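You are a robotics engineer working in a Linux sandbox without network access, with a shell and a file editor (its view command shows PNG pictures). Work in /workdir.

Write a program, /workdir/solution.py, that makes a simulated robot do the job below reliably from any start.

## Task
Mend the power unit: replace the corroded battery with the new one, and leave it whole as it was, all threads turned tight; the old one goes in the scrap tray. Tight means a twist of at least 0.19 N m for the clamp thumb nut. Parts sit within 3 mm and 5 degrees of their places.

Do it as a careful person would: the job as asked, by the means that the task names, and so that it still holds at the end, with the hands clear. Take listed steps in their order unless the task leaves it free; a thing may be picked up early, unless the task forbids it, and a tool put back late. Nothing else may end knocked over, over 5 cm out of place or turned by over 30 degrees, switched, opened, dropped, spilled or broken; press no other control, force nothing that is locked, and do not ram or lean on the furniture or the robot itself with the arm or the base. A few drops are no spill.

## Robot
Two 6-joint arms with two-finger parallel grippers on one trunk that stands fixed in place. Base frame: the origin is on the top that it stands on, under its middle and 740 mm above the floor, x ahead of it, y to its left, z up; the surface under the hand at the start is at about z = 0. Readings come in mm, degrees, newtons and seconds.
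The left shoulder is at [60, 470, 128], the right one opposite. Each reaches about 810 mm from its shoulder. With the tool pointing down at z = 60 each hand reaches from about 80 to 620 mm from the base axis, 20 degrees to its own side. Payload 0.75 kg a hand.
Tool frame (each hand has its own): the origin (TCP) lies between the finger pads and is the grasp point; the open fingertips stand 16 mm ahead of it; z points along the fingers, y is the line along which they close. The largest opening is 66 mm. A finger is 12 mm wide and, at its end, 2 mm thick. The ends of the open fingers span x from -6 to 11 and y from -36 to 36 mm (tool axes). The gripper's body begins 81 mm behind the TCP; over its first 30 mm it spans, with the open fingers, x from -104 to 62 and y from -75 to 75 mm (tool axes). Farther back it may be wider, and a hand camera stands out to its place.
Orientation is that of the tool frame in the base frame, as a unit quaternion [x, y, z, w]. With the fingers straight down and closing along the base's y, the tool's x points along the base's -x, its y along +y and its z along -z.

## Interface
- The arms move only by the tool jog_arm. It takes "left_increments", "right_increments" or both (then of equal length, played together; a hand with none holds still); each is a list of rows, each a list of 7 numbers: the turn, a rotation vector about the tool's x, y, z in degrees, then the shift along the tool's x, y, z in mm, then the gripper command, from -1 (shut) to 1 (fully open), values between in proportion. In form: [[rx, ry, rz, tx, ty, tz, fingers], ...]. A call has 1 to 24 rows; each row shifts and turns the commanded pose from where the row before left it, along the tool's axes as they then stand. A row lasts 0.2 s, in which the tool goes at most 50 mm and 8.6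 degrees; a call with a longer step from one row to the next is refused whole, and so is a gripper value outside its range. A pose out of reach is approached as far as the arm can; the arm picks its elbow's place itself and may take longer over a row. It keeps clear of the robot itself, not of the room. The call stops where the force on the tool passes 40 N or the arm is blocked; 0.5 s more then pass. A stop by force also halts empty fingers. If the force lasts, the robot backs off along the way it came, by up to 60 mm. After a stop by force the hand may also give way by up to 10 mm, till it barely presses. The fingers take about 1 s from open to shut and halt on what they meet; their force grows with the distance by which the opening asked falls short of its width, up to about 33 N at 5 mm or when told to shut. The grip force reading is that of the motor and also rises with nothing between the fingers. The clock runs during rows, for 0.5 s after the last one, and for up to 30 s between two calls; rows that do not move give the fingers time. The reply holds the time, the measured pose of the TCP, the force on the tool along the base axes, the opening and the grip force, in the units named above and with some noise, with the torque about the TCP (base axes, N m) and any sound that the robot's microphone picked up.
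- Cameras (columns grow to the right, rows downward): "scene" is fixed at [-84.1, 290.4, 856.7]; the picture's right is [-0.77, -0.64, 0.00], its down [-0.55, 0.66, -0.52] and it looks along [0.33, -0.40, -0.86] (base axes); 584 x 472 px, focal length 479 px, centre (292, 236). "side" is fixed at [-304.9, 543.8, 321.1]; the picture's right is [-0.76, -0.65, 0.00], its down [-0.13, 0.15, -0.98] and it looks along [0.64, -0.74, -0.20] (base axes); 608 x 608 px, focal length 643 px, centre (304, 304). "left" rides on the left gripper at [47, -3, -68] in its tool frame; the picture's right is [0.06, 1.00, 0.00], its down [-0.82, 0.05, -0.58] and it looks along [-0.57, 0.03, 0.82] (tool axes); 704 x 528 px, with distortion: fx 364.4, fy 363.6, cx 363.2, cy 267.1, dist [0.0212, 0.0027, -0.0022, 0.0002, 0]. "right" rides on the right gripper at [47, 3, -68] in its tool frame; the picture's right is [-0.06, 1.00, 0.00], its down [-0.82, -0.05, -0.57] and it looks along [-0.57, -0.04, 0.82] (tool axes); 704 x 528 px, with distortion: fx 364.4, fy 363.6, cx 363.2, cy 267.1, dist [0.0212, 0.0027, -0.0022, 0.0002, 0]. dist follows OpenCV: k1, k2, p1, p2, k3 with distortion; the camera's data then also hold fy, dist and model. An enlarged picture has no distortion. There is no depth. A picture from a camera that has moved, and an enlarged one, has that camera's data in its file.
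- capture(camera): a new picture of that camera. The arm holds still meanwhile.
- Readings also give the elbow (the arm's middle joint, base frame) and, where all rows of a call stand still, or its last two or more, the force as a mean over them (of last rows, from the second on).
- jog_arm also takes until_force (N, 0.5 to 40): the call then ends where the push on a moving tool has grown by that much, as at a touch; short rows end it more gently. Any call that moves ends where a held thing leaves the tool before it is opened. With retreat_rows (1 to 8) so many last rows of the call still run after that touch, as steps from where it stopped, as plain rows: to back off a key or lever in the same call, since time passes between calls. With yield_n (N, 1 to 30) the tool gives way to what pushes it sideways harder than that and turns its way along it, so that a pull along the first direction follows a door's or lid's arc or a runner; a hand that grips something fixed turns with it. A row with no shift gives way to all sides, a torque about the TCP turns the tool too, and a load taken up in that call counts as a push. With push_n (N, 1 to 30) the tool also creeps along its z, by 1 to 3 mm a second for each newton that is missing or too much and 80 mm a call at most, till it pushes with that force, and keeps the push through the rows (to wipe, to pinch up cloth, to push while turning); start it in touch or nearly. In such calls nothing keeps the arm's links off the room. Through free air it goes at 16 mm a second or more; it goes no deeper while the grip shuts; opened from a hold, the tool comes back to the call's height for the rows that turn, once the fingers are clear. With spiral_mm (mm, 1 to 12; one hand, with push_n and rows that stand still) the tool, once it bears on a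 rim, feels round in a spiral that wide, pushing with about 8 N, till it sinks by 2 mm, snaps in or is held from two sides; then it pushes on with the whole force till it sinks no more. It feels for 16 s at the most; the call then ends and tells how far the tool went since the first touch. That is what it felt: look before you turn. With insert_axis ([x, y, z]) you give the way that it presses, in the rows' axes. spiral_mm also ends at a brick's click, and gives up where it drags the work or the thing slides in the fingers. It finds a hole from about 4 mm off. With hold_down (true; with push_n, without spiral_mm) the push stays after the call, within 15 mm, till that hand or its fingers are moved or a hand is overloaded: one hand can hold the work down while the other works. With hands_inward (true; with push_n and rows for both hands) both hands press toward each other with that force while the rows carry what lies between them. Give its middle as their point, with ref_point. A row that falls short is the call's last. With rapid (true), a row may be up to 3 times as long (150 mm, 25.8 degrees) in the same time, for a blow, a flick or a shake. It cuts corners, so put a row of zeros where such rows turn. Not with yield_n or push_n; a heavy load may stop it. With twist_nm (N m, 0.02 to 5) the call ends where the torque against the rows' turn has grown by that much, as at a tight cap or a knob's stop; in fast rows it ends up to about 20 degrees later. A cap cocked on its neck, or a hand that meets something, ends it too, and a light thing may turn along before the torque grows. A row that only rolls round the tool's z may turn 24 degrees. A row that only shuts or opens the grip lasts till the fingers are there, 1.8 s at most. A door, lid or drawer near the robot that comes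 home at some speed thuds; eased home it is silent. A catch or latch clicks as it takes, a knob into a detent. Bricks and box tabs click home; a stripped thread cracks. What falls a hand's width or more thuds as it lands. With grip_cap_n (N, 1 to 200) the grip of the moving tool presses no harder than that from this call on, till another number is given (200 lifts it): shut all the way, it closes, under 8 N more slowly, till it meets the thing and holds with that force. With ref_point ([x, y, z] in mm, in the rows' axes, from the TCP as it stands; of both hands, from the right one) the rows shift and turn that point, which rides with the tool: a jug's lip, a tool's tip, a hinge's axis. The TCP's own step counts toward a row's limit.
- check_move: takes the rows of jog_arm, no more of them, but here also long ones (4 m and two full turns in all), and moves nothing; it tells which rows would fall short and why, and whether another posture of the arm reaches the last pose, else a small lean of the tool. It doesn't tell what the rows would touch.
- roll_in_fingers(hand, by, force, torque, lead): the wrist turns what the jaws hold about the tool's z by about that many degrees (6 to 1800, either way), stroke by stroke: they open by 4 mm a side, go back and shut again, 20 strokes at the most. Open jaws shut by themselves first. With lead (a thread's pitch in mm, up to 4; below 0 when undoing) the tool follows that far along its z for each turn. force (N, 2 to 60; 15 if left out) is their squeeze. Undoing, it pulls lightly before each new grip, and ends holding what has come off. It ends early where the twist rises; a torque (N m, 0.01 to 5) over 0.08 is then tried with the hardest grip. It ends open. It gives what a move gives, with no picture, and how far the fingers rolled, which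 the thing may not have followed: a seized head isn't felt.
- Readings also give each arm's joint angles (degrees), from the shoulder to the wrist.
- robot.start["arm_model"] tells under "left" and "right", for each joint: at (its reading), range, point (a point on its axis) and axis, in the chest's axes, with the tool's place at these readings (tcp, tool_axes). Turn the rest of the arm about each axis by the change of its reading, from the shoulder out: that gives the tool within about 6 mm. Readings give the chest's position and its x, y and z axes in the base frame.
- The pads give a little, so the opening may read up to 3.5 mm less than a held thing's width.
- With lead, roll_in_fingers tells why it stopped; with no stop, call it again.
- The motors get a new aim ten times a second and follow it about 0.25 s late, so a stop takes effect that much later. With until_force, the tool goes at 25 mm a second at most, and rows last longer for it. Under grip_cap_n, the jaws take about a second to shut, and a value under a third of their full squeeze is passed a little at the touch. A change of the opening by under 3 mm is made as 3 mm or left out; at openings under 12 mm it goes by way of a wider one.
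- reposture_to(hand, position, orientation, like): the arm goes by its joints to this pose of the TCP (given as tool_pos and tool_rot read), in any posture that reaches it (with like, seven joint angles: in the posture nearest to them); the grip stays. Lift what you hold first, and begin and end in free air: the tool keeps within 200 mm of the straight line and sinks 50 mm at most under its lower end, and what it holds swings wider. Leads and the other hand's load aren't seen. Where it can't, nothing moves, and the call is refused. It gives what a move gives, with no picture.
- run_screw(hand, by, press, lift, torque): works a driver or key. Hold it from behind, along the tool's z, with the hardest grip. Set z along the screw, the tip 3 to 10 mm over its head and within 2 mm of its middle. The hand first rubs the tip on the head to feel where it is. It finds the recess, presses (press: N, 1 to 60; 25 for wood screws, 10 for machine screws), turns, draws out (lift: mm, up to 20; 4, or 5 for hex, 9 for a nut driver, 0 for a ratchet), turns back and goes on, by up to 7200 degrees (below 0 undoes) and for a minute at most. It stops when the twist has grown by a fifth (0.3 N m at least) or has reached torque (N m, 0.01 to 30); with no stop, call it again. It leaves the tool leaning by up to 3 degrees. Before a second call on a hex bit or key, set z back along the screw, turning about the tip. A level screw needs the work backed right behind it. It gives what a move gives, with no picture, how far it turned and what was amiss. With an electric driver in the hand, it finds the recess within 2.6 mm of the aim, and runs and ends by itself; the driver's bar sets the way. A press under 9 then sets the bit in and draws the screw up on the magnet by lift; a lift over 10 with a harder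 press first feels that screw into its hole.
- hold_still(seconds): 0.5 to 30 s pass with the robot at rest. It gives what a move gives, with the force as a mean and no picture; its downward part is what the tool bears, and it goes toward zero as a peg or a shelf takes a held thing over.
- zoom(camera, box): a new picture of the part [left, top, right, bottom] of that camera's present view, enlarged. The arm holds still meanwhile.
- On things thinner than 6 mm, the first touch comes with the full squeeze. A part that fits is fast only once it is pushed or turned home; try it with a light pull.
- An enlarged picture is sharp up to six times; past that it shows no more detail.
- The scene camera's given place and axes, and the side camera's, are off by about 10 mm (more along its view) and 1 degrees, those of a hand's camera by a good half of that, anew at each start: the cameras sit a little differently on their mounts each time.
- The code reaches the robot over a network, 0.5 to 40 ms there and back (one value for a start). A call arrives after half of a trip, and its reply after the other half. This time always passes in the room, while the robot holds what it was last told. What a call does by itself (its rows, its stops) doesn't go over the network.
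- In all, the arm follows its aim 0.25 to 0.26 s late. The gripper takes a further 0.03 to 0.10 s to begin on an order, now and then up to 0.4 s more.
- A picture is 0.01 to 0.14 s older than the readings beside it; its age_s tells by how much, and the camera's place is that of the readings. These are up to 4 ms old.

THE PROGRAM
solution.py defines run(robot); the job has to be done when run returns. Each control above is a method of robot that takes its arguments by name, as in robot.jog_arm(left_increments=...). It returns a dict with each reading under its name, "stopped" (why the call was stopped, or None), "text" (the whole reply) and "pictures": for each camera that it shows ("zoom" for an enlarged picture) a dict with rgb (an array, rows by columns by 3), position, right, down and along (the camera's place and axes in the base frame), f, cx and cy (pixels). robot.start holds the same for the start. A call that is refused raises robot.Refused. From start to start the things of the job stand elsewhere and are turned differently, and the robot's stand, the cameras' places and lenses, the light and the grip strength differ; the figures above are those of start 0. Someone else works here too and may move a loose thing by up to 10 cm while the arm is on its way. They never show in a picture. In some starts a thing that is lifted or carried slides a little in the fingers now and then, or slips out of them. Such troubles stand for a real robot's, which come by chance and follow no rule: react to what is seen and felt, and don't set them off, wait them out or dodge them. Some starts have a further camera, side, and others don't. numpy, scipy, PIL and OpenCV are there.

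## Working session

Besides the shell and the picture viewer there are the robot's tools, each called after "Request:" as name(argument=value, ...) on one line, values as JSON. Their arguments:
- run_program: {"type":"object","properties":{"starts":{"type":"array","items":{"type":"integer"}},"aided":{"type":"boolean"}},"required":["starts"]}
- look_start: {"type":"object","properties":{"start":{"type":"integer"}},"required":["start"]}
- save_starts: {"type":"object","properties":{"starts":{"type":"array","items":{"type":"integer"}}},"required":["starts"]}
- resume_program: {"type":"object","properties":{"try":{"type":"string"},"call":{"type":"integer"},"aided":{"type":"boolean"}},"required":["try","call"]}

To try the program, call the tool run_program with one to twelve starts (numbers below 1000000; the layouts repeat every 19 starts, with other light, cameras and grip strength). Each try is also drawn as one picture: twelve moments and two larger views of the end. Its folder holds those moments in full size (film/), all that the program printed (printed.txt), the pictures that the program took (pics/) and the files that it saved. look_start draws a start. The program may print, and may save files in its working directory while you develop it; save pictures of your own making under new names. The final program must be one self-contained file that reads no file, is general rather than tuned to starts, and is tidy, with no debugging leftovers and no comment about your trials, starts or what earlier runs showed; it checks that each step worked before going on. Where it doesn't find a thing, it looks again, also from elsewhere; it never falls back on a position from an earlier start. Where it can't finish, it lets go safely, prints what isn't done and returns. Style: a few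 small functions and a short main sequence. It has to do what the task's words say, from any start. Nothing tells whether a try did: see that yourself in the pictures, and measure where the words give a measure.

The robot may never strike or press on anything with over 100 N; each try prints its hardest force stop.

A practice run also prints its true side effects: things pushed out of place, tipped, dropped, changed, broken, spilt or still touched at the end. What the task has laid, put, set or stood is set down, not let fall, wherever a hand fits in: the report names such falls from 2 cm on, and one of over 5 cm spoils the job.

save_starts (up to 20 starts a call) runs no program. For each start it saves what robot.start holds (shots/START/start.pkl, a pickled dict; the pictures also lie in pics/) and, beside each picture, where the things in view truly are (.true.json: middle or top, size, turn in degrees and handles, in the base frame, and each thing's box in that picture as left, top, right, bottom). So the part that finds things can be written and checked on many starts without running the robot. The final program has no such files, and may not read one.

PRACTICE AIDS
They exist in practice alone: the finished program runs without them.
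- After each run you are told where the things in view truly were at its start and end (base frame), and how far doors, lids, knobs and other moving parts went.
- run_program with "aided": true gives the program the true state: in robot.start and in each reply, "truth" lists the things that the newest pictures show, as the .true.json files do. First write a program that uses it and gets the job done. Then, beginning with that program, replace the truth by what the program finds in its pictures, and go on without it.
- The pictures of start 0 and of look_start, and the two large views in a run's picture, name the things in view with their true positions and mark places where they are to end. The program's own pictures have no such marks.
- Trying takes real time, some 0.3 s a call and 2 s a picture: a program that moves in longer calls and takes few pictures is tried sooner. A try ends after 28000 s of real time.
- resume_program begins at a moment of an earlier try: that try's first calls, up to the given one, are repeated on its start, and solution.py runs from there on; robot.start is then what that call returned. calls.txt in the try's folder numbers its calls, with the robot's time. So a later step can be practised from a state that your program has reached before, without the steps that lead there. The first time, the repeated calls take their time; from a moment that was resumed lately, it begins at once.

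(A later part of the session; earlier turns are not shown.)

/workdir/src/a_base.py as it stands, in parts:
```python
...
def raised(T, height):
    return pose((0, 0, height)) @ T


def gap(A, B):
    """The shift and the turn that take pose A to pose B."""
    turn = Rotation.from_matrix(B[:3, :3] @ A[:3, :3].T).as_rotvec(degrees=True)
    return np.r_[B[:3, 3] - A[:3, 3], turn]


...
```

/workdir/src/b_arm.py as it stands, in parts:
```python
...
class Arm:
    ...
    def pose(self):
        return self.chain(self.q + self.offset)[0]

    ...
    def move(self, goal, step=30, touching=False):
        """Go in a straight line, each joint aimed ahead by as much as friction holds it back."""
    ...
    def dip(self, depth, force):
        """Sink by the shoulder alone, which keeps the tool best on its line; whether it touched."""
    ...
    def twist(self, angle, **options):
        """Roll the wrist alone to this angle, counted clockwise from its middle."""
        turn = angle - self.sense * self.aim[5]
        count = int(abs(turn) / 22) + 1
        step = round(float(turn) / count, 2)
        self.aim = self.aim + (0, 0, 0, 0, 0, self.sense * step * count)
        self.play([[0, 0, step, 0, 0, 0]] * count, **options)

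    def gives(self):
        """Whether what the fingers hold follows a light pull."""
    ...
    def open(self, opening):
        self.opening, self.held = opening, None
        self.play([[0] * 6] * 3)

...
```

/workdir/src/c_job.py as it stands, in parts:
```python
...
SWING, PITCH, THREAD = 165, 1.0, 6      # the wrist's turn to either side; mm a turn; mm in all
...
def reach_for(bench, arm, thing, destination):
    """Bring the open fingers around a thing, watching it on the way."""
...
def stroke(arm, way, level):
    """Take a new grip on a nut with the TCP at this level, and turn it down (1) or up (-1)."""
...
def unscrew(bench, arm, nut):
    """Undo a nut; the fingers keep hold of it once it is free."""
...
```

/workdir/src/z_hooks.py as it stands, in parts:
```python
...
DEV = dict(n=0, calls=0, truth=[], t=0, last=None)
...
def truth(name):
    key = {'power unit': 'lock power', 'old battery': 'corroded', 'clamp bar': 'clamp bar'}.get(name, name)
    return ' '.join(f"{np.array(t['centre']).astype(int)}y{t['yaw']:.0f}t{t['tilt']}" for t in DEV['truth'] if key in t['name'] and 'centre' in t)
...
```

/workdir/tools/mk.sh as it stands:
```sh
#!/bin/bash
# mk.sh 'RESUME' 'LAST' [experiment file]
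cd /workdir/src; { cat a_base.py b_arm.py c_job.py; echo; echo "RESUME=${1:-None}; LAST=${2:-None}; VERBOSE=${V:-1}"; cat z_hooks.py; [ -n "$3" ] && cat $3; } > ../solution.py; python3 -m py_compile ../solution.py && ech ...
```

```bash
cd /workdir; cat runs/029_start0/printed.txt | cut -c1-200; cat runs/029_start0/calls.txt | sed -n '484,494p'; python3 - <<'EOF'
import pickle
def load(f):
    out = []
    with open(f, 'rb') as fh:
        while True:
            try: out.append(pickle.load(fh))
            except EOFError: return out
for n,k,kw,r in load('/workdir/runs/029_start0/log.pkl')[::2]:
    print(n,k,[(t['name'][:12],t['centre'],t['yaw'],t['tilt'],t['foot_top_z'],t['size']) for t in r.get('truth',[]) if ('bar' in t['name'] or 'nut' in t['name'] or 'new' in t['name'])])
EOF
```

```text
full    [ 0.91 -0.08 17.72] w 22.9 lag -0.09 F [0.3, -2.6, 0.2] [0.09, -0.17, 0.0] [213 -12  76]y85t0 [ 143
100     [  1.52   0.01  17.43] w 23.3 lag -0.36 F [2.0, -6.1, 0.1] [0.09, -0.01, 0.05] [213 -12  75]y-13t0 [ 14
110     [ 1.42 -0.09 17.43] w 23.3 lag -0.64 F [1.6, -6.2, -0.9] [0.05, -0.05, 0.06] [213 -12  75]y-23t0 [ 14
120     [ 1.22 -0.09 17.42] w 22.9 lag -0.68 F [0.9, -2.7, 0.7] [-0.16, -0.1, 0.03] [213 -12  75]y-32t0 [ 14
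130     [ 1.22 -0.09 17.43] w 22.9 lag -0.35 F [0.6, -3.3, 0.2] [-0.14, 0.02, 0.0] [213 -12  75]y-41t0 [ 14
140     [ 1.12 -0.10 17.34] w 22.9 lag -0.43 F [1.2, -4.1, -0.4] [0.0, -0.07, 0.03] [213 -12  75]y-51t0 [ 14
150     [ 1.13 -0.09 17.32] w 22.9 lag -0.44 F [1.2, -5.8, 0.3] [0.03, -0.11, 0.05] [213 -12  75]y-61t0 [ 14
160     [ 1.13 -0.09 17.32] w 22.9 lag -0.38 F [0.7, -5.9, -0.2] [0.07, -0.08, 0.05] [213 -12  75]y-71t0 [ 14
170     [ 1.03 -0.09 17.41] w 22.9 lag -0.24 F [-0.5, 0.6, -0.6] [-0.15, -0.12, 0.04] [213 -12  75]y-81t0 [ 14
180     [ 1.02 -0.08 17.41] w 22.9 lag -0.59 F [0.3, -0.1, 0.0] [-0.04, -0.27, 0.01] [213 -12  75]y-91t0 [ 14
190     [ 1.02 -0.09 17.42] w 22.9 lag -0.38 F [-0.8, -0.2, 0.2] [-0.08, -0.28, 0.04] [213 -12  75]y-100t0 [ 1
200     [  1.02   0.02  17.40] w 22.9 lag -0.72 F [-0.2, -4.4, 0.4] [0.06, -0.27, 0.03] [213 -12  75]y-110t0 [ 1
210     [  1.01   0.01  17.42] w 22.9 lag -0.50 F [0.1, -1.8, 0.2] [-0.12, -0.31, 0.03] [213 -12  75]y-120t0 [ 1
220     [  1.01   0.01  17.43] w 22.9 lag -0.62 F [0.1, -1.8, -0.8] [-0.08, -0.24, 0.03] [213 -12  75]y-130t0 [ 1
230     [  1.02   0.01  17.41] w 22.9 lag -0.37 F [0.9, -0.7, 0.6] [-0.13, -0.25, 0.05] [213 -12  75]y-140t0 [ 1
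240     [  1.02   0.03  17.30] w 22.9 lag -0.38 F [0.4, -1.1, 0.4] [-0.15, -0.29, -0.02] [213 -12  75]y-150t0 [ 1
250     [  1.02   0.02  17.31] w 22.9 lag -0.52 F [-0.3, -0.2, 0.3] [-0.22, -0.2, 0.05] [213 -12  75]y-160t0 [ 1
260     [  1.02   0.01  17.32] w 22.9 lag -0.50 F [1.4, -7.3, 1.8] [0.06, -0.15, 0.03] [213 -12  75]y-170t0 [ 1
270     [  1.02   0.01  17.32] w 22.9 lag -0.27 F [-0.5, -0.3, 0.4] [-0.3, -0.14, 0.06] [213 -12  75]y-179t0 [ 1
280     [  1.02   0.01  17.32] w 22.9 lag -0.61 F [0.8, 0.5, -0.6] [-0.27, -0.16, 0.01] [213 -12  75]y170t0 [ 14
290     [ 1.01 -0.00 17.34] w 22.9 lag -0.39 F [-0.9, -0.7, -0.2] [-0.08, -0.17, 0.05] [213 -12  75]y161t0 [ 14
300     [  1.01   0.01  17.23] w 22.9 lag -0.55 F [-0.1, -0.5, -0.2] [-0.09, -0.17, 0.03] [213 -12  75]y150t0 [ 14
310     [ 0.91 -0.00 17.04] w 22.9 lag -0.43 F [0.2, 0.9, -0.8] [-0.11, -0.17, 0.02] [213 -12  75]y141t0 [ 14
320     [  0.92   0.00  17.03] w 22.9 lag -0.72 F [0.3, -0.1, 0.4] [-0.12, -0.17, 0.02] [213 -12  75]y130t0 [ 14
330     [ 0.91 -0.00 17.05] w 22.9 lag -0.79 F [-0.3, -0.1, 0.5] [-0.02, -0.24, 0.01] [213 -12  75]y121t0 [ 14
484 655.8 s jog_arm
485 659.5 s jog_arm
486 660.9 s jog_arm
487 664.6 s jog_arm
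488 664.6 s capture
489 665.9 s jog_arm
490 669.5 s jog_arm
491 670.8 s jog_arm
492 674.3 s jog_arm
493 675.8 s jog_arm
494 679.5 s jog_arm
395 jog_arm [('new battery', [212.0, -80.0, 35.0], -91.0, 0, [7.0, 62.0], [97.0, 43.0, 55.0]), ('battery clam', [213.0, -80.0, 64.0], -90.0, 0, [59.0, 69.0], [164.0, 18.0, 10.0]), ('clamp thumb ', [213.0, -12.0, 76.0], 50.0, 0, [70.0, 82.0], [25.0, 24.0, 12.0]), ('clamp thumb ', [143.0, -246.0, 6.0], -124.0, 0, [0.0, 12.0], [25.0, 24.0, 12.0])]
397 jog_arm [('new battery', [212.0, -80.0, 35.0], -91.0, 0, [7.0, 62.0], [97.0, 43.0, 55.0]), ('battery clam', [213.0, -80.0, 64.0], -90.0, 0, [59.0, 69.0], [164.0, 18.0, 10.0]), ('clamp thumb ', [213.0, -12.0, 76.0], 50.0, 0, [70.0, 82.0], [25.0, 24.0, 12.0]), ('clamp thumb ', [143.0, -246.0, 6.0], -124.0, 0, [0.0, 12.0], [25.0, 24.0, 12.0])]
399 jog_arm [('new battery', [212.0, -80.0, 35.0], -91.0, 0, [7.0, 62.0], [97.0, 43.0, 55.0]), ('battery clam', [213.0, -80.0, 64.0], -90.0, 0, [59.0, 69.0], [164.0, 18.0, 10.0]), ('clamp thumb ', [213.0, -12.0, 76.0], 85.0, 0, [70.0, 82.0], [25.0, 24.0, 12.0]), ('clamp thumb ', [143.0, -246.0, 6.0], -124.0, 0, [0.0, 12.0], [25.0, 24.0, 12.0])]
401 jog_arm [('new battery', [212.0, -80.0, 35.0], -91.0, 0, [7.0, 62.0], [97.0, 43.0, 55.0]), ('battery clam', [213.0, -80.0, 64.0], -90.0, 0, [59.0, 69.0], [164.0, 18.0, 10.0]), ('clamp thumb ', [213.0, -12.0, 76.0], 85.0, 0, [70.0, 82.0], [25.0, 24.0, 12.0]), ('clamp thumb ', [143.0, -246.0, 6.0], -124.0, 0, [0.0, 12.0], [25.0, 24.0, 12.0])]
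403 jog_arm [('new battery', [212.0, -80.0, 35.0], -91.0, 0, [7.0, 62.0], [97.0, 43.0, 55.0]), ('battery clam', [213.0, -80.0, 64.0], -90.0, 0, [59.0, 69.0], [164.0, 18.0, 10.0]), ('clamp thumb ', [213.0, -12.0, 75.0], -23.0, 0, [69.0, 81.0], [25.0, 24.0, 12.0]), ('clamp thumb ', [143.0, -246.0, 6.0], -124.0, 0, [0.0, 12.0], [25.0, 24.0, 12.0])]
405 jog_arm [('new battery', [212.0, -80.0, 35.0], -91.0, 0, [7.0, 62.0], [97.0, 43.0, 55.0]), ('battery clam', [213.0, -80.0, 64.0], -90.0, 0, [59.0, 69.0], [164.0, 18.0, 10.0]), ('clamp thumb ', [213.0, -12.0, 75.0], -41.0, 0, [69.0, 81.0], [25.0, 24.0, 12.0]), ('clamp thumb ', [143.0, -246.0, 6.0], -124.0, 0, [0.0, 12.0], [25.0, 24.0, 12.0])]
407 jog_arm [('new battery', [212.0, -80.0, 35.0], -91.0, 0, [7.0, 62.0], [97.0, 43.0, 55.0]), ('battery clam', [213.0, -80.0, 64.0], -90.0, 0, [59.0, 69.0], [164.0, 18.0, 10.0]), ('clamp thumb ', [213.0, -12.0, 75.0], -61.0, 0, [69.0, 81.0], [25.0, 24.0, 12.0]), ('clamp thumb ', [143.0, -246.0, 6.0], -124.0, 0, [0.0, 12.0], [25.0, 24.0, 12.0])]
409 jog_arm [('new battery', [212.0, -80.0, 35.0], -91.0, 0, [7.0, 62.0], [97.0, 43.0, 55.0]), ('battery clam', [213.0, -80.0, 64.0], -90.0, 0, [59.0, 69.0], [164.0, 18.0, 10.0]), ('clamp thumb ', [213.0, -12.0, 75.0], -81.0, 0, [69.0, 81.0], [25.0, 24.0, 12.0]), ('clamp thumb ', [143.0, -246.0, 6.0], -124.0, 0, [0.0, 12.0], [25.0, 24.0, 12.0])]
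411 jog_arm [('new battery', [212.0, -80.0, 35.0], -91.0, 0, [7.0, 62.0], [97.0, 43.0, 55.0]), ('battery clam', [213.0, -80.0, 64.0], -90.0, 0, [59.0, 69.0], [164.0, 18.0, 10.0]), ('clamp thumb ', [213.0, -12.0, 75.0], -100.0, 0, [69.0, 81.0], [25.0, 24.0, 12.0]), ('clamp thumb ', [143.0, -246.0, 6.0], -124.0, 0, [0.0, 12.0], [25.0, 24.0, 12.0])]
413 jog_arm [('new battery', [212.0, -80.0, 35.0], -91.0, 0, [7.0, 62.0], [97.0, 43.0, 55.0]), ('battery clam', [213.0, -80.0, 64.0], -90.0, 0, [59.0, 70.0], [164.0, 18.0, 10.0]), ('clamp thumb ', [213.0, -12.0, 75.0], -120.0, 0, [69.0, 81.0], [25.0, 24.0, 12.0]), ('clamp thumb ', [143.0, -246.0, 6.0], -124.0, 0, [0.0, 12.0], [25.0, 24.0, 12.0])]
415 jog_arm [('new battery', [212.0, -80.0, 35.0], -91.0, 0, [7.0, 62.0], [97.0, 43.0, 55.0]), ('battery clam', [213.0, -80.0, 65.0], -90.0, 1, [59.0, 71.0], [164.0, 18.0, 10.0]), ('clamp thumb ', [213.0, -12.0, 75.0], -140.0, 0, [69.0, 81.0], [25.0, 24.0, 12.0]), ('clamp thumb ', [143.0, -246.0, 6.0], -124.0, 0, [0.0, 12.0], [25.0, 24.0, 12.0])]
417 jog_arm [('new battery', [212.0, -80.0, 35.0], -91.0, 0, [7.0, 62.0], [97.0, 43.0, 55.0]), ('battery clam', [213.0, -80.0, 65.0], -90.0, 1, [58.0, 72.0], [164.0, 18.0, 10.0]), ('clamp thumb ', [213.0, -12.0, 75.0], -160.0, 0, [69.0, 81.0], [25.0, 24.0, 12.0]), ('clamp thumb ', [143.0, -246.0, 6.0], -124.0, 0, [0.0, 12.0], [25.0, 24.0, 12.0])]
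419 jog_arm [('new battery', [212.0, -80.0, 35.0], -91.0, 0, [7.0, 62.0], [97.0, 43.0, 55.0]), ('battery clam', [213.0, -80.0, 65.0], -90.0, 2, [58.0, 73.0], [164.0, 18.0, 10.0]), ('clamp thumb ', [213.0, -12.0, 75.0], -179.0, 0, [69.0, 81.0], [25.0, 24.0, 12.0]), ('clamp thumb ', [143.0, -246.0, 6.0], -124.0, 0, [0.0, 12.0], [25.0, 24.0, 12.0])]
421 jog_arm [('new battery', [212.0, -80.0, 35.0], -91.0, 0, [7.0, 62.0], [97.0, 43.0, 55.0]), ('battery clam', [213.0, -80.0, 66.0], -90.0, 2, [58.0, 74.0], [164.0, 18.0, 10.0]), ('clamp thumb ', [213.0, -12.0, 75.0], 161.0, 0, [69.0, 81.0], [25.0, 24.0, 12.0]), ('clamp thumb ', [143.0, -246.0, 6.0], -124.0, 0, [0.0, 12.0], [25.0, 24.0, 12.0])]
423 jog_arm [('new battery', [212.0, -80.0, 35.0], -91.0, 0, [7.0, 62.0], [97.0, 43.0, 55.0]), ('battery clam', [213.0, -80.0, 66.0], -90.0, 3, [58.0, 75.0], [164.0, 18.0, 10.0]), ('clamp thumb ', [213.0, -12.0, 75.0], 141.0, 0, [69.0, 81.0], [25.0, 24.0, 12.0]), ('clamp thumb ', [143.0, -246.0, 6.0], -124.0, 0, [0.0, 12.0], [25.0, 24.0, 12.0])]
425 jog_arm [('new battery', [212.0, -80.0, 35.0], -91.0, 0, [7.0, 62.0], [97.0, 43.0, 55.0]), ('battery clam', [213.0, -80.0, 67.0], -90.0, 3, [57.0, 76.0], [164.0, 18.0, 10.0]), ('clamp thumb ', [213.0, -12.0, 75.0], 121.0, 0, [69.0, 81.0], [25.0, 24.0, 12.0]), ('clamp thumb ', [143.0, -246.0, 6.0], -124.0, 0, [0.0, 12.0], [25.0, 24.0, 12.0])]
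```

```bash
cd /workdir; python3 - <<'EOF'
import pickle
def load(f):
    out = []
    with open(f, 'rb') as fh:
        while True:
            try: out.append(pickle.load(fh))
            except EOFError: return out
for run in ['017_start0','024_start0','028_start0']:
    print(run); last=None
    for n,k,kw,r in load(f'/workdir/runs/{run}/log.pkl'):
        s=[(t['centre'],t['yaw'],t['foot_top_z'][0]) for t in r.get('truth',[]) if 'nut' in t['name'] and 70<t['centre'][2]<85]
        s2=[(t['name'][:11],t['centre'],t['tilt'],t['foot_top_z']) for t in r.get('truth',[]) if ('bar' in t['name'] or 'new' in t['name']) and 30<t['centre'][2]<70]
        if s!=last: print(n,s,s2)
        last=s
EOF
```

```text
017_start0Traceback (most recent call last):
  File "<stdin>", line 10, in <module>
  File "<stdin>", line 4, in load
FileNotFoundError: [Errno 2] No such file or directory: '/workdir/runs/017_start0/log.pkl'
```

```bash
cd /workdir; ls runs/*/log.pkl; python3 - <<'EOF'
import pickle,glob
def load(f):
    out = []
    with open(f, 'rb') as fh:
        while True:
            try: out.append(pickle.load(fh))
            except EOFError: return out
for run in ['024_start0','028_start0']:
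    print(run); last=None
    for n,k,kw,r in load(f'/workdir/runs/{run}/log.pkl'):
        s=[(t['centre'],t['yaw'],t['foot_top_z'][0]) for t in r.get('truth',[]) if 'nut' in t['name'] and 70<t['centre'][2]<85]
        s2=[(t['name'][:11],t['centre'],t['tilt'],t['foot_top_z']) for t in r.get('truth',[]) if ('bar' in t['name'] or 'new' in t['name']) and 30<t['centre'][2]<70]
        if s!=last and s: print(n,s,s2 if run[2]=='8' and n>555 else '')
        last=s
EOF
```

```text
runs/022_start0/log.pkl
runs/023_start0/log.pkl
runs/024_start0/log.pkl
runs/025_start0/log.pkl
runs/026_start0/log.pkl
runs/027_start0/log.pkl
runs/028_start0/log.pkl
runs/029_start0/log.pkl
runs/030_start0/log.pkl
runs/031_start0/log.pkl
runs/032_start0/log.pkl
024_start0
108 [([213.0, -12.0, 75.0], -90.0, 69.0), ([212.0, -148.0, 75.0], -90.0, 69.0)] 
123 [([213.0, -12.0, 75.0], -90.0, 69.0), ([212.0, -148.0, 76.0], -131.0, 70.0)] 
124 [([213.0, -12.0, 75.0], -90.0, 69.0), ([212.0, -148.0, 76.0], -130.0, 70.0)] 
127 [([213.0, -12.0, 75.0], -90.0, 69.0), ([212.0, -148.0, 76.0], -132.0, 70.0)] 
128 [([213.0, -12.0, 75.0], -90.0, 69.0), ([212.0, -148.0, 77.0], -165.0, 71.0)] 
129 [([213.0, -12.0, 75.0], -90.0, 69.0), ([212.0, -148.0, 77.0], -164.0, 71.0)] 
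132 [([213.0, -12.0, 75.0], -90.0, 69.0), ([212.0, -148.0, 77.0], -166.0, 71.0)] 
133 [([213.0, -12.0, 75.0], -90.0, 69.0), ([212.0, -148.0, 78.0], 159.0, 72.0)] 
134 [([213.0, -12.0, 75.0], -90.0, 69.0), ([212.0, -148.0, 78.0], 160.0, 72.0)] 
137 [([213.0, -12.0, 75.0], -90.0, 69.0), ([212.0, -148.0, 78.0], 158.0, 72.0)] 
138 [([213.0, -12.0, 75.0], -90.0, 69.0), ([212.0, -148.0, 79.0], 124.0, 72.0)] 
139 [([213.0, -12.0, 75.0], -90.0, 69.0), ([212.0, -148.0, 79.0], 124.0, 73.0)] 
141 [([213.0, -12.0, 75.0], -90.0, 69.0), ([212.0, -148.0, 79.0], 122.0, 73.0)] 
142 [([213.0, -12.0, 75.0], -90.0, 69.0), ([212.0, -148.0, 79.0], 88.0, 73.0)] 
146 [([213.0, -12.0, 75.0], -90.0, 69.0), ([212.0, -148.0, 79.0], 86.0, 73.0)] 
147 [([213.0, -12.0, 75.0], -90.0, 69.0), ([212.0, -148.0, 80.0], 51.0, 74.0)] 
149 [([213.0, -12.0, 75.0], -90.0, 69.0), ([212.0, -148.0, 80.0], 52.0, 74.0)] 
152 [([213.0, -12.0, 75.0], -90.0, 69.0), ([212.0, -148.0, 80.0], 50.0, 74.0)] 
153 [([213.0, -12.0, 75.0], -90.0, 69.0), ([212.0, -148.0, 81.0], 17.0, 75.0)] 
155 [([213.0, -12.0, 75.0], -90.0, 69.0), ([212.0, -148.0, 82.0], 17.0, 76.0)] 
156 [([213.0, -12.0, 75.0], -90.0, 69.0), ([212.0, -149.0, 84.0], 17.0, 78.0)] 
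157 [([213.0, -12.0, 75.0], -90.0, 69.0)] 
185 [([213.0, -12.0, 76.0], -134.0, 70.0)] 
186 [([213.0, -12.0, 76.0], -133.0, 70.0)] 
189 [([213.0, -12.0, 76.0], -132.0, 70.0)] 
190 [([213.0, -12.0, 77.0], -162.0, 71.0)] 
191 [([213.0, -12.0, 77.0], -161.0, 71.0)] 
194 [([213.0, -12.0, 77.0], -162.0, 71.0)] 
195 [([213.0, -12.0, 78.0], 165.0, 72.0)] 
199 [([213.0, -12.0, 78.0], 164.0, 72.0)] 
200 [([213.0, -12.0, 79.0], 130.0, 73.0)] 
204 [([213.0, -12.0, 79.0], 129.0, 73.0)] 
205 [([213.0, -12.0, 79.0], 94.0, 73.0)] 
209 [([213.0, -12.0, 79.0], 93.0, 73.0)] 
210 [([213.0, -12.0, 80.0], 58.0, 74.0)] 
218 [([213.0, -12.0, 81.0], 22.0, 75.0)] 
219 [([213.0, -12.0, 83.0], 22.0, 76.0)] 
220 [([213.0, -11.0, 84.0], 22.0, 78.0)] 
436 [([210.0, -12.0, 83.0], 54.0, 77.0)] 
438 [([212.0, -14.0, 83.0], -159.0, 77.0)] 
439 [([210.0, -13.0, 83.0], -103.0, 77.0)] 
440 [([209.0, -12.0, 84.0], -82.0, 78.0)] 
028_start0
432 [([212.0, -9.0, 83.0], -124.0, 77.0)] 
436 [([215.0, -9.0, 83.0], -92.0, 77.0)] 
437 [([214.0, -7.0, 83.0], -93.0, 77.0)] 
464 [([212.0, -11.0, 83.0], -124.0, 77.0)] 
466 [([213.0, -12.0, 81.0], -124.0, 75.0)] 
468 [([213.0, -12.0, 80.0], -93.0, 74.0)] 
474 [([213.0, -12.0, 80.0], -92.0, 74.0)] 
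475 [([213.0, -12.0, 79.0], -58.0, 73.0)] 
476 [([213.0, -12.0, 79.0], -59.0, 73.0)] 
478 [([213.0, -12.0, 79.0], -58.0, 73.0)] 
479 [([213.0, -12.0, 78.0], -21.0, 72.0)] 
480 [([213.0, -12.0, 78.0], -22.0, 72.0)] 
482 [([213.0, -12.0, 78.0], -21.0, 72.0)] 
483 [([213.0, -12.0, 77.0], 15.0, 71.0)] 
484 [([213.0, -12.0, 77.0], 14.0, 71.0)] 
487 [([213.0, -12.0, 76.0], 50.0, 70.0)] 
490 [([213.0, -12.0, 75.0], -156.0, 69.0)] 
491 [([213.0, -12.0, 75.0], -77.0, 69.0)] 
492 [([213.0, -12.0, 75.0], -97.0, 69.0)] 
532 [([213.0, -12.0, 75.0], -97.0, 69.0), ([212.0, -147.0, 84.0], 16.0, 78.0)] 
533 [([213.0, -12.0, 75.0], -97.0, 69.0), ([212.0, -148.0, 83.0], 17.0, 76.0)] 
534 [([213.0, -12.0, 75.0], -97.0, 69.0), ([212.0, -148.0, 81.0], 17.0, 75.0)] 
537 [([213.0, -12.0, 75.0], -97.0, 69.0), ([212.0, -148.0, 80.0], 48.0, 74.0)] 
540 [([213.0, -12.0, 75.0], -97.0, 69.0), ([212.0, -148.0, 80.0], 47.0, 74.0)] 
543 [([213.0, -12.0, 75.0], -97.0, 69.0), ([212.0, -148.0, 80.0], 48.0, 74.0)] 
544 [([213.0, -12.0, 75.0], -97.0, 69.0), ([212.0, -148.0, 79.0], 79.0, 73.0)] 
545 [([213.0, -12.0, 75.0], -97.0, 69.0), ([212.0, -148.0, 79.0], 78.0, 73.0)] 
547 [([213.0, -12.0, 75.0], -97.0, 69.0), ([212.0, -148.0, 79.0], 79.0, 73.0)] 
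548 [([213.0, -12.0, 75.0], -97.0, 69.0), ([212.0, -148.0, 78.0], 112.0, 72.0)] 
549 [([213.0, -12.0, 75.0], -97.0, 69.0), ([212.0, -148.0, 78.0], 111.0, 72.0)] 
551 [([213.0, -12.0, 75.0], -97.0, 69.0), ([212.0, -148.0, 78.0], 112.0, 72.0)] 
552 [([213.0, -12.0, 75.0], -97.0, 69.0), ([212.0, -148.0, 77.0], 145.0, 71.0)] 
555 [([213.0, -12.0, 75.0], -97.0, 69.0), ([212.0, -148.0, 77.0], 146.0, 71.0)] 
556 [([213.0, -12.0, 75.0], -97.0, 69.0), ([212.0, -148.0, 76.0], -180.0, 70.0)] [('new battery', [212.0, -80.0, 35.0], 0, [7.0, 62.0]), ('battery cla', [212.0, -81.0, 64.0], 0, [59.0, 69.0])]
557 [([213.0, -12.0, 75.0], -97.0, 69.0), ([212.0, -148.0, 76.0], 180.0, 70.0)] [('new battery', [212.0, -80.0, 35.0], 0, [7.0, 62.0]), ('battery cla', [212.0, -81.0, 64.0], 0, [59.0, 69.0])]
559 [([213.0, -12.0, 75.0], -97.0, 69.0), ([212.0, -148.0, 75.0], -178.0, 69.0)] [('new battery', [212.0, -80.0, 35.0], 0, [7.0, 62.0]), ('battery cla', [212.0, -79.0, 64.0], 0, [59.0, 69.0])]
```

```bash
cd /workdir; cat > src/x1.py <<'EOF'
def experiment(bench):
    np.set_printoptions(precision=2, suppress=True, linewidth=220, sign=' ', floatmode='fixed')
    arm = bench.arms[0]; r = bench.robot; nut = bench.nuts[0]; seat = bench.unit.pose @ nut.seat
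    reach_for(bench, arm, nut, nut.pose)
    def say(tag):
        rep = DEV['reply']
        print('%-7s' % tag, gap(seat, arm.pose)[:3], 'w', arm.width, 'q %.1f lag %.2f' % (arm.sense * arm.q[5], arm.sense * (arm.aim[5] - arm.q[5])), 'Fz', arm.force[2], 'T', rep['right_torque'][2], truth('thumb nut'), truth('clamp bar'))
    unscrew(bench, arm, nut); say('free')
    arm.move(raised(arm.pose, 2), touching=True); say('up')
    arm.dip(12, 5); say('dip')
    arm.move(raised(arm.pose, -1.5), touching=True); say('press')
    arm.twist(SWING); say('first')
    print(arm.gives())
    level = arm.pose[2, 3]
    for count in range(1, 6):
        stroke(arm, 1, level - count * 0.917); say('stroke')
    for k in range(2):
        arm.open(34); arm.twist(-165); arm.open(0); say('shut')
        for a in range(-155, 166, 10):
            arm.twist(a); say('%.0f' % a)
            if norm(gap(seat, arm.pose)[:2]) > 5 or DEV['reply']['right_torque'][2] > 0.45: return
EOF
tools/mk.sh '("017_start0","nut0")' None x1.py
```

```text
built
```

Request:
resume_program(try="017_start0", call=107, aided=true)

```text
start 0: the program ran to its end; ended at 375 s after 160 calls; force stops 0; side effects: none; picture: runs/033_start0/film.png
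truly, at the start (base frame, mm): new battery middle [218.0, 176.0, 28.0], turned 94.0 degrees; battery clamp bar middle [213.0, -80.0, 64.0], turned -90.0 degrees; clamp thumb nut middle [213.0, -12.0, 75.0], turned -90.0 degrees; clamp thumb nut middle [213.0, -148.0, 75.0], turned -90.0 degrees; battery connector middle [242.0, -80.0, 72.0], turned -90.0 degrees; corroded battery middle [213.0, -80.0, 35.0], turned -90.0 degrees; scrap tray top [251.0, -340.0, 4.0], turned -90.0 degrees; lock power unit middle [241.0, -50.0, 39.0], turned -90.0 degrees; leaflet middle [501.0, -3.0, 133.0], turned -98.0 degrees; scrap tray middle [251.0, -340.0, 15.0], turned -90.0 degrees
truly, at the end (base frame, mm): new battery middle [122.0, -67.0, 28.0], turned -90.0 degrees; battery clamp bar middle [212.0, -80.0, 64.0], turned -90.0 degrees; clamp thumb nut middle [212.0, -12.0, 75.0], turned -90.0 degrees; clamp thumb nut middle [154.0, -168.0, 14.0], turned 2.0 degrees; battery connector middle [130.0, -173.0, 13.0], turned -89.0 degrees; corroded battery middle [212.0, -81.0, 35.0], turned -90.0 degrees; scrap tray top [251.0, -340.0, 4.0], turned -90.0 degrees; lock power unit middle [240.0, -51.0, 39.0], turned -90.0 degrees; scrap tray middle [251.0, -340.0, 15.0], turned -90.0 degrees; leaflet middle [501.0, -3.0, 133.0], turned -98.0 degrees; terminal block middle [586.0, 530.0, 8.0], turned -83.0 degrees; sealed screw tub middle [646.0, 430.0, 32.0], turned -86.0 degrees
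04 [212 -12  75]y-90t0 [ 154 -168   14]y2t142 [212 -80  64]y-90t0
-15     [-3.08  1.14 31.04] w 0.0 q -15.5 lag 0.54 Fz -0.7 T 0.02 [212 -12  75]y-90t0 [ 154 -168   14]y2t142 [212 -80  64]y-90t0
-5      [-2.78  1.08 31.07] w 0.0 q -5.2 lag 0.17 Fz 0.1 T -0.04 [212 -12  75]y-90t0 [ 154 -168   14]y2t142 [212 -80  64]y-90t0
5       [-3.08  1.17 31.05] w 0.0 q 4.5 lag 0.46 Fz 0.2 T 0.01 [212 -12  75]y-90t0 [ 154 -168   14]y2t142 [212 -80  64]y-90t0
15      [-2.77  1.04 31.03] w 0.0 q 14.5 lag 0.54 Fz 1.0 T -0.01 [212 -12  75]y-90t0 [ 154 -168   14]y2t142 [212 -80  64]y-90t0
25      [-2.54  0.72 31.11] w 0.0 q 24.6 lag 0.42 Fz 0.0 T 0.03 [212 -12  75]y-90t0 [ 154 -168   14]y2t142 [212 -80  64]y-90t0
35      [-2.45  0.62 31.14] w 0.0 q 34.7 lag 0.33 Fz -0.7 T 0.01 [212 -12  75]y-90t0 [ 154 -168   14]y2t142 [212 -80  64]y-90t0
45      [-2.76  0.83 31.23] w 0.0 q 44.4 lag 0.58 Fz -0.7 T 0.02 [212 -12  75]y-90t0 [ 154 -168   14]y2t142 [212 -80  64]y-90t0
55      [-2.55  0.74 31.24] w 0.0 q 54.7 lag 0.31 Fz 0.1 T 0.03 [212 -12  75]y-90t0 [ 154 -168   14]y2t142 [212 -80  64]y-90t0
65      [-2.65  0.74 31.13] w 0.0 q 64.5 lag 0.52 Fz 0.1 T 0.05 [212 -12  75]y-90t0 [ 154 -168   14]y2t142 [212 -80  64]y-90t0
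75      [-2.75  0.73 31.13] w 0.0 q 74.3 lag 0.67 Fz -0.8 T -0.02 [212 -12  75]y-90t0 [ 154 -168   14]y2t142 [212 -80  64]y-90t0
85      [-2.86  0.84 31.13] w 0.0 q 85.0 lag 0.02 Fz -0.3 T -0.02 [212 -12  75]y-90t0 [ 154 -168   14]y2t142 [212 -80  64]y-90t0
95      [-3.58  1.33 30.71] w 0.0 q 94.5 lag 0.52 Fz 1.4 T 0.05 [212 -12  75]y-90t0 [ 154 -168   14]y2t142 [212 -80  64]y-90t0
105     [-3.48  1.15 30.73] w 0.0 q 104.5 lag 0.49 Fz 0.9 T 0.02 [212 -12  75]y-90t0 [ 154 -168   14]y2t142 [212 -80  64]y-90t0
115     [-3.49  1.14 30.64] w 0.0 q 114.8 lag 0.23 Fz 0.4 T 0.05 [212 -12  75]y-90t0 [ 154 -168   14]y2t142 [212 -80  64]y-90t0
125     [-3.19  1.25 30.64] w 0.0 q 124.6 lag 0.35 Fz -1.1 T -0.02 [212 -12  75]y-90t0 [ 154 -168   14]y2t142 [212 -80  64]y-90t0
135     [-3.28  1.25 30.62] w 0.0 q 134.7 lag 0.28 Fz -0.7 T 0.04 [212 -12  75]y-90t0 [ 154 -168   14]y2t142 [212 -80  64]y-90t0
145     [-3.30  1.26 30.65] w 0.0 q 144.8 lag 0.23 Fz -0.8 T -0.02 [212 -12  75]y-90t0 [ 154 -168   14]y2t142 [212 -80  64]y-90t0
155     [-3.40  1.36 30.65] w 0.0 q 154.5 lag 0.49 Fz -0.5 T 0.03 [212 -12  75]y-90t0 [ 154 -168   14]y2t142 [212 -80  64]y-90t0
165     [-3.19  1.26 30.64] w 0.0 q 164.9 lag 0.07 Fz 0.2 T 0.0 [212 -12  75]y-90t0 [ 154 -168   14]y2t142 [212 -80  64]y-90t0
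```

```bash
cd /workdir; cat runs/033_start0/printed.txt | cut -c1-200 | head -75
```

```text
  L001 #111 power uni q0.91 d [ 2.23 -1.51  0.29 -0.02 -0.04 -0.18] at [220.15 -82.21  -0.09   0.04  -0.08  -0.57] [241 -50  39]y-90t0
   settle right 3 [-0.07 -0.83 -1.64  0.15  0.03  0.07]
  L002 #116 power uni q0.92 d [-0.86 -0.26 -0.59 -0.05 -0.07  0.09] at [219.29 -82.46  -0.68  -0.01  -0.15  -0.48] [241 -50  39]y-90t0
   settle right 1 [-0.27  0.60 -0.78 -0.45  0.11  0.05]
   stroke -1 [ 218.79 -150.69   85.84] 22.9 1.08789030414178 [0.3, 1.3, 7.9] [0.04, -0.01, -0.04]
   stroke -1 [ 217.78 -151.41   86.42] 22.9 0.6942532712077139 [-1.0, -2.8, 10.9] [0.06, -0.03, -0.04]
   stroke -1 [ 217.12 -152.23   86.68] 22.9 0.9597160945563132 [-1.7, -5.3, 5.4] [0.15, -0.14, -0.07]
   stroke -1 [ 217.63 -151.53   88.18] 22.9 1.1150714701929019 [-0.5, -1.7, 2.5] [0.15, -0.13, -0.04]
   stroke -1 [ 217.57 -151.74   89.55] 22.9 0.9119284555100649 [-1.3, -3.2, 5.0] [0.12, -0.11, -0.05]
   stroke -1 [ 216.83 -152.25   90.78] 22.9 1.045707457991199 [-0.9, -2.5, 4.4] [0.1, -0.18, -0.04]
      pull 2 [-0.00 -0.02 -0.01] [0.7, 1.9, -11.3]
   stroke -1 [ 216.74 -151.69   92.47] 22.9 1.0555607154549023 [-0.9, -1.8, 3.6] [0.04, -0.05, -0.03]
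      pull 2 [-0.11  0.05  0.04] [1.2, -1.0, -2.7]
      pull 4 [-0.50 -0.08  0.20] [2.0, 1.2, -2.9]
      pull 6 [-0.48 -0.44  1.04] [1.6, 1.2, -4.2]
      pull 8 [-0.79 -1.37  2.57] [0.5, 1.0, -3.4]
      pull 10 [-0.67 -1.07  4.87] [-0.1, 1.0, -3.5]
free    [-1.34 -4.00 28.80] w 22.9 q -163.5 lag -0.56 Fz -3.5 T 0.0 [212 -12  75]y-90t0 [ 211 -149   86]y15t2 [212 -80  64]y-90t0
up      [-1.76 -3.77 29.33] w 22.9 q -163.3 lag -0.37 Fz -1.8 T -0.02 [212 -12  75]y-90t0 [ 210 -149   86]y15t2 [212 -80  64]y-90t0
      dip [ 215.14 -152.05   97.73] [-0.3, -1.3, 1.0]
      dip [ 215.45 -152.85   94.69] [-1.2, -3.3, -0.9]
      dip [ 215.46 -152.85   94.36] [-1.2, -1.5, -0.5]
      dip [ 215.46 -152.85   94.26] [-0.2, -3.0, 5.2]
dip     [-1.95 -4.08 25.72] w 22.9 q -163.2 lag -0.41 Fz 5.2 T -0.01 [212 -12  75]y-90t0 [ 210 -149   83]y15t3 [212 -80  64]y-90t0
press   [-1.88 -4.07 25.68] w 22.9 q -163.3 lag -0.02 Fz 17.6 T 0.01 [212 -12  75]y-90t0 [ 210 -149   83]y15t2 [212 -80  64]y-90t0
first   [-3.44  0.40 25.64] w 22.9 q 164.6 lag 0.46 Fz 14.1 T 0.07 [212 -12  75]y-90t0 [ 208 -144   83]y47t1 [212 -80  64]y-90t0
      pull 2 [ 0.42 -0.48  0.01] [0.1, 1.1, -1.9]
      pull 4 [-1.41  0.14  0.09] [1.0, 0.3, -2.2]
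      pull 6 [-1.47 -0.18  1.06] [-0.8, 0.4, -3.0]
      pull 8 [-0.90 -0.79  2.64] [-0.1, 0.5, -3.2]
      pull 10 [-0.86 -1.23  4.32] [0.1, 0.4, -3.3]
True
   stroke 1 [ 213.75 -147.88  101.37] 0.0 -0.5682488682627991 [0.8, 1.5, -1.4] [-0.02, 0.07, 0.01]
stroke  [-3.66  0.88 32.84] w 0.0 q 164.5 lag 0.57 Fz -1.4 T 0.01 [212 -12  75]y-90t0 [ 154 -168   14]y2t142 [212 -80  64]y-90t0
   stroke 1 [ 213.84 -148.46  101.04] 0.0 -0.24795969392596362 [1.6, 1.5, 0.0] [0.02, -0.03, -0.03]
stroke  [-3.56  0.30 32.50] w 0.0 q 164.8 lag 0.25 Fz 0.0 T -0.03 [212 -12  75]y-90t0 [ 154 -168   14]y2t142 [212 -80  64]y-90t0
   stroke 1 [ 213.69 -148.03  101.12] 0.0 -0.19127228135346286 [1.4, 2.3, 0.6] [-0.15, 0.09, 0.0]
stroke  [-3.72  0.74 32.58] w 0.0 q 164.9 lag 0.19 Fz 0.6 T 0.0 [212 -12  75]y-90t0 [ 154 -168   14]y2t142 [212 -80  64]y-90t0
   stroke 1 [ 214.16 -148.02  100.17] 0.0 -0.5405218799535305 [0.2, 1.0, 0.2] [-0.1, 0.06, 0.0]
stroke  [-3.25  0.75 31.64] w 0.0 q 164.5 lag 0.54 Fz 0.2 T 0.0 [212 -12  75]y-90t0 [ 154 -168   14]y2t142 [212 -80  64]y-90t0
   stroke 1 [ 214.03 -148.10   99.21] 0.0 -0.2691654773582286 [0.2, 1.2, 0.1] [-0.13, 0.01, -0.01]
stroke  [-3.38  0.67 30.67] w 0.0 q 164.8 lag 0.27 Fz 0.1 T -0.01 [212 -12  75]y-90t0 [ 154 -168   14]y2t142 [212 -80  64]y-90t0
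shut    [-3.56  0.72 31.02] w 0.0 q -165.0 lag -0.04 Fz -0.7 T -0.02 [212 -12  75]y-90t0 [ 154 -168   14]y2t142 [212 -80  64]y-90t0
-155    [-3.58  0.77 31.07] w 0.0 q -155.2 lag 0.16 Fz -0.5 T 0.02 [212 -12  75]y-90t0 [ 154 -168   14]y2t142 [212 -80  64]y-90t0
-145    [-3.58  0.87 31.06] w 0.0 q -145.5 lag 0.49 Fz -0.2 T 0.02 [212 -12  75]y-90t0 [ 154 -168   14]y2t142 [212 -80  64]y-90t0
-135    [-3.68  0.95 31.05] w 0.0 q -135.3 lag 0.27 Fz 0.7 T 0.04 [212 -12  75]y-90t0 [ 154 -168   14]y2t142 [212 -80  64]y-90t0
-125    [-3.67  0.94 31.02] w 0.0 q -125.4 lag 0.40 Fz 0.4 T 0.0 [212 -12  75]y-90t0 [ 154 -168   14]y2t142 [212 -80  64]y-90t0
-115    [-3.47  0.93 31.03] w 0.0 q -115.1 lag 0.13 Fz -0.1 T 0.05 [212 -12  75]y-90t0 [ 154 -168   14]y2t142 [212 -80  64]y-90t0
-105    [-3.37  0.85 31.04] w 0.0 q -105.4 lag 0.39 Fz 1.3 T 0.06 [212 -12  75]y-90t0 [ 154 -168   14]y2t142 [212 -80  64]y-90t0
-95     [-3.28  0.90 31.08] w 0.0 q -95.1 lag 0.13 Fz -0.6 T 0.02 [212 -12  75]y-90t0 [ 154 -168   14]y2t142 [212 -80  64]y-90t0
-85     [-3.49  1.07 31.06] w 0.0 q -85.3 lag 0.28 Fz -0.8 T 0.02 [212 -12  75]y-90t0 [ 154 -168   14]y2t142 [212 -80  64]y-90t0
-75     [-3.28  0.99 31.16] w 0.0 q -75.1 lag 0.09 Fz -0.1 T 0.0 [212 -12  75]y-90t0 [ 154 -168   14]y2t142 [212 -80  64]y-90t0
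-65     [-3.58  1.05 31.04] w 0.0 q -65.5 lag 0.50 Fz 0.4 T -0.01 [212 -12  75]y-90t0 [ 154 -168   14]y2t142 [212 -80  64]y-90t0
-55     [-3.47  0.95 31.03] w 0.0 q -55.4 lag 0.37 Fz 0.9 T 0.03 [212 -12  75]y-90t0 [ 154 -168   14]y2t142 [212 -80  64]y-90t0
-45     [-3.46  0.74 31.02] w 0.0 q -45.1 lag 0.14 Fz -1.0 T 0.0 [212 -12  75]y-90t0 [ 154 -168   14]y2t142 [212 -80  64]y-90t0
-35     [-3.85  0.71 31.09] w 0.0 q -35.4 lag 0.43 Fz 1.1 T 0.02 [212 -12  75]y-90t0 [ 154 -168   14]y2t142 [212 -80  64]y-90t0
-25     [-3.47  0.94 31.13] w 0.0 q -25.1 lag 0.08 Fz 1.0 T 0.05 [212 -12  75]y-90t0 [ 154 -168   14]y2t142 [212 -80  64]y-90t0
-15     [-3.28  1.04 31.04] w 0.0 q -15.3 lag 0.28 Fz -0.1 T 0.03 [212 -12  75]y-90t0 [ 154 -168   14]y2t142 [212 -80  64]y-90t0
-5      [-3.39  1.06 30.95] w 0.0 q -5.2 lag 0.25 Fz -0.6 T 0.02 [212 -12  75]y-90t0 [ 154 -168   14]y2t142 [212 -80  64]y-90t0
5       [-3.67  0.99 30.90] w 0.0 q 4.6 lag 0.38 Fz 0.0 T 0.0 [212 -12  75]y-90t0 [ 154 -168   14]y2t142 [212 -80  64]y-90t0
15      [-3.68  1.04 30.93] w 0.0 q 14.8 lag 0.17 Fz 0.3 T -0.01 [212 -12  75]y-90t0 [ 154 -168   14]y2t142 [212 -80  64]y-90t0
25      [-3.48  0.95 30.94] w 0.0 q 24.8 lag 0.21 Fz -0.3 T 0.01 [212 -12  75]y-90t0 [ 154 -168   14]y2t142 [212 -80  64]y-90t0
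35      [-3.68  0.96 30.74] w 0.0 q 34.6 lag 0.40 Fz -1.4 T 0.02 [212 -12  75]y-90t0 [ 154 -168   14]y2t142 [212 -80  64]y-90t0
45      [-3.67  0.74 30.82] w 0.0 q 45.0 lag -0.04 Fz 0.3 T -0.01 [212 -12  75]y-90t0 [ 154 -168   14]y2t142 [212 -80  64]y-90t0
55      [-3.77  0.71 30.60] w 0.0 q 54.6 lag 0.36 Fz -0.1 T 0.02 [212 -12  75]y-90t0 [ 154 -168   14]y2t142 [212 -80  64]y-90t0
65      [-3.35  0.34 30.62] w 0.0 q 64.9 lag 0.08 Fz -0.8 T 0.0 [212 -12  75]y-90t0 [ 154 -168   14]y2t142 [212 -80  64]y-90t0
75      [-3.25  0.43 30.71] w 0.0 q 74.4 lag 0.58 Fz -0.4 T 0.03 [212 -12  75]y-90t0 [ 154 -168   14]y2t142 [212 -80  64]y-90t0
85      [-3.45  0.51 30.80] w 0.0 q 84.6 lag 0.41 Fz -1.5 T 0.01 [212 -12  75]y-90t0 [ 154 -168   14]y2t142 [212 -80  64]y-90t0
95      [-3.25  0.61 30.90] w 0.0 q 94.5 lag 0.47 Fz 0.0 T 0.0 [212 -12  75]y-90t0 [ 154 -168   14]y2t142 [212 -80  64]y-90t0
105     [-2.95  0.64 30.93] w 0.0 q 104.7 lag 0.34 Fz -1.5 T -0.04 [212 -12  75]y-90t0 [ 154 -168   14]y2t142 [212 -80  64]y-90t0
115     [-3.16  0.93 30.81] w 0.0 q 114.6 lag 0.42 Fz -0.2 T 0.05 [212 -12  75]y-90t0 [ 154 -168   14]y2t142 [212 -80  64]y-90t0
125     [-3.27  0.94 30.94] w 0.0 q 124.6 lag 0.36 Fz 0.0 T 0.05 [212 -12  75]y-90t0 [ 154 -168   14]y2t142 [212 -80  64]y-90t0
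135     [-3.38  1.02 30.83] w 0.0 q 134.5 lag 0.53 Fz 0.4 T 0.02 [212 -12  75]y-90t0 [ 154 -168   14]y2t142 [212 -80  64]y-90t0
145     [-3.07  0.85 30.85] w 0.0 q 145.0 lag -0.03 Fz 1.0 T -0.01 [212 -12  75]y-90t0 [ 154 -168   14]y2t142 [212 -80  64]y-90t0
155     [-3.38  1.05 30.84] w 0.0 q 154.4 lag 0.59 Fz 0.1 T 0.05 [212 -12  75]y-90t0 [ 154 -168   14]y2t142 [212 -80  64]y-90t0
```

```bash
cd /workdir; python3 - <<'EOF'
import pickle,glob
def load(f):
    out = []
    with open(f, 'rb') as fh:
        while True:
            try: out.append(pickle.load(fh))
            except EOFError: return out
for n,k,kw,r in load('/workdir/runs/033_start0/log.pkl')[25:60]:
    print(n,len(kw['right_increments']),kw['right_increments'][0],[(t['centre'],t['yaw']) for t in r['truth'] if 'nut' in t['name']][1])
EOF
cat > src/x1.py <<'EOF'
def experiment(bench):
    np.set_printoptions(precision=2, suppress=True, linewidth=220, sign=' ', floatmode='fixed')
    arm = bench.arms[0]; r = bench.robot; nut = bench.nuts[0]; seat = bench.unit.pose @ nut.seat
    arm.aim = arm.q.copy(); arm.opening = 0
    r.capture(camera='right')
    def say(tag):
        rep = DEV['reply']
        print('%-7s' % tag, gap(seat, arm.pose)[:3], 'w', arm.width, 'q %.1f lag %.2f' % (arm.sense * arm.q[5], arm.sense * (arm.aim[5] - arm.q[5])), 'Fz', arm.force[2], 'T', rep['right_torque'][2], truth('thumb nut'), truth('clamp bar'))
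    arm.twist(-164); say('start')
    arm.twist(SWING); say('first')
    level = arm.pose[2, 3]
    for count in range(1, 6):
        stroke(arm, 1, level - count * 0.917); say('stroke')
        if arm.width < 10: return
    for k in range(2):
        arm.open(34); arm.twist(-165); arm.open(0); say('shut')
        for a in range(-155, 166, 10):
            arm.twist(a); say('%.0f' % a)
            if norm(gap(seat, arm.pose)[:2]) > 7 or DEV['reply']['right_torque'][2] > 0.45: return
EOF
tools/mk.sh '("017_start0","nut0")' None x1.py
```

```text
135 3 [0, 0, 0, 0, 0, 0, -1.0] ([212.0, -148.0, 78.0], 157.0)
136 16 [0, 0, -20.63, 0, 0, 0, -1.0] ([212.0, -148.0, 79.0], 123.0)
137 3 [0, 0, 0, 0, 0, 0, 0.030303030303030276] ([212.0, -148.0, 79.0], 123.0)
138 1 [0.01, -0.0, -0.03, -0.2, -0.1, -2.0, 0.030303030303030276] ([212.0, -148.0, 79.0], 123.0)
139 16 [0, 0, 20.63, 0, 0, 0, 0.030303030303030276] ([212.0, -148.0, 79.0], 123.0)
140 3 [0, 0, 0, 0, 0, 0, -1.0] ([212.0, -148.0, 79.0], 122.0)
141 16 [0, 0, -20.63, 0, 0, 0, -1.0] ([212.0, -148.0, 79.0], 87.0)
142 3 [0, 0, 0, 0, 0, 0, 0.030303030303030276] ([212.0, -148.0, 79.0], 87.0)
143 1 [0.01, -0.0, -0.03, -0.2, -0.1, -2.0, 0.030303030303030276] ([212.0, -148.0, 79.0], 87.0)
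144 16 [0, 0, 20.63, 0, 0, 0, 0.030303030303030276] ([212.0, -148.0, 79.0], 87.0)
145 3 [0, 0, 0, 0, 0, 0, -1.0] ([212.0, -148.0, 79.0], 86.0)
146 16 [0, 0, -20.63, 0, 0, 0, -1.0] ([212.0, -148.0, 80.0], 51.0)
147 1 [-0.12, 0.42, 0.65, -1.1, -0.3, -5.2, -1.0] ([212.0, -148.0, 80.0], 51.0)
148 1 [0.12, -0.42, -0.65, 1.1, 0.3, 5.2, -1.0] ([212.0, -148.0, 80.0], 51.0)
149 3 [0, 0, 0, 0, 0, 0, 0.030303030303030276] ([212.0, -148.0, 80.0], 51.0)
150 1 [0.01, -0.0, -0.03, -0.2, -0.1, -2.0, 0.030303030303030276] ([212.0, -148.0, 80.0], 51.0)
151 16 [0, 0, 20.63, 0, 0, 0, 0.030303030303030276] ([212.0, -148.0, 80.0], 51.0)
152 3 [0, 0, 0, 0, 0, 0, -1.0] ([212.0, -148.0, 80.0], 51.0)
153 16 [0, 0, -20.63, 0, 0, 0, -1.0] ([211.0, -148.0, 81.0], 15.0)
154 1 [0.09, 0.51, 0.77, -0.7, -0.8, -4.9, -1.0] ([211.0, -148.0, 81.0], 15.0)
155 1 [0.01, -0.0, -0.03, -0.2, -0.1, -2.0, -1.0] ([211.0, -148.0, 81.0], 15.0)
156 1 [0.01, -0.0, -0.03, -0.2, -0.1, -2.0, -1.0] ([211.0, -149.0, 82.0], 15.0)
157 1 [0.01, -0.0, -0.03, -0.2, -0.1, -2.0, -1.0] ([211.0, -150.0, 84.0], 15.0)
158 1 [0.01, -0.0, -0.03, -0.2, -0.1, -2.0, -1.0] ([211.0, -149.0, 86.0], 15.0)
159 1 [-0.41, -0.27, 0.24, -0.9, 0.5, 3.2, -1.0] ([210.0, -149.0, 86.0], 15.0)
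160 1 [-0.51, -1.62, 0.1, 0.2, 0.6, 10.2, -1.0] ([210.0, -149.0, 86.0], 15.0)
161 1 [-0.06, -0.19, 0.01, 0.0, 0.1, 1.2, -1.0] ([210.0, -149.0, 84.0], 15.0)
162 1 [-0.06, -0.19, 0.01, 0.0, 0.1, 1.2, -1.0] ([210.0, -149.0, 83.0], 15.0)
163 1 [-0.06, -0.19, 0.01, 0.0, 0.1, 1.2, -1.0] ([210.0, -149.0, 83.0], 15.0)
164 1 [-0.14, 0.05, 0.21, -0.9, 0.2, 4.8, -1.0] ([210.0, -149.0, 83.0], 15.0)
165 15 [0, 0, 21.89, 0, 0, 0, -1.0] ([208.0, -144.0, 83.0], 47.0)
166 1 [-0.63, 3.02, -0.83, 4.5, -2.5, -15.5, -1.0] ([209.0, -145.0, 83.0], 47.0)
167 1 [0.18, 0.04, -0.3, 0.3, -1.9, -1.9, -1.0] ([207.0, -144.0, 83.0], 47.0)
168 1 [0.02, 0.02, 0.15, -0.4, 0.9, -2.1, -1.0] ([207.0, -145.0, 84.0], 47.0)
169 1 [0.01, 0.0, -0.03, -0.1, -0.2, -2.0, -1.0] ([207.0, -145.0, 86.0], 47.0)
built
```

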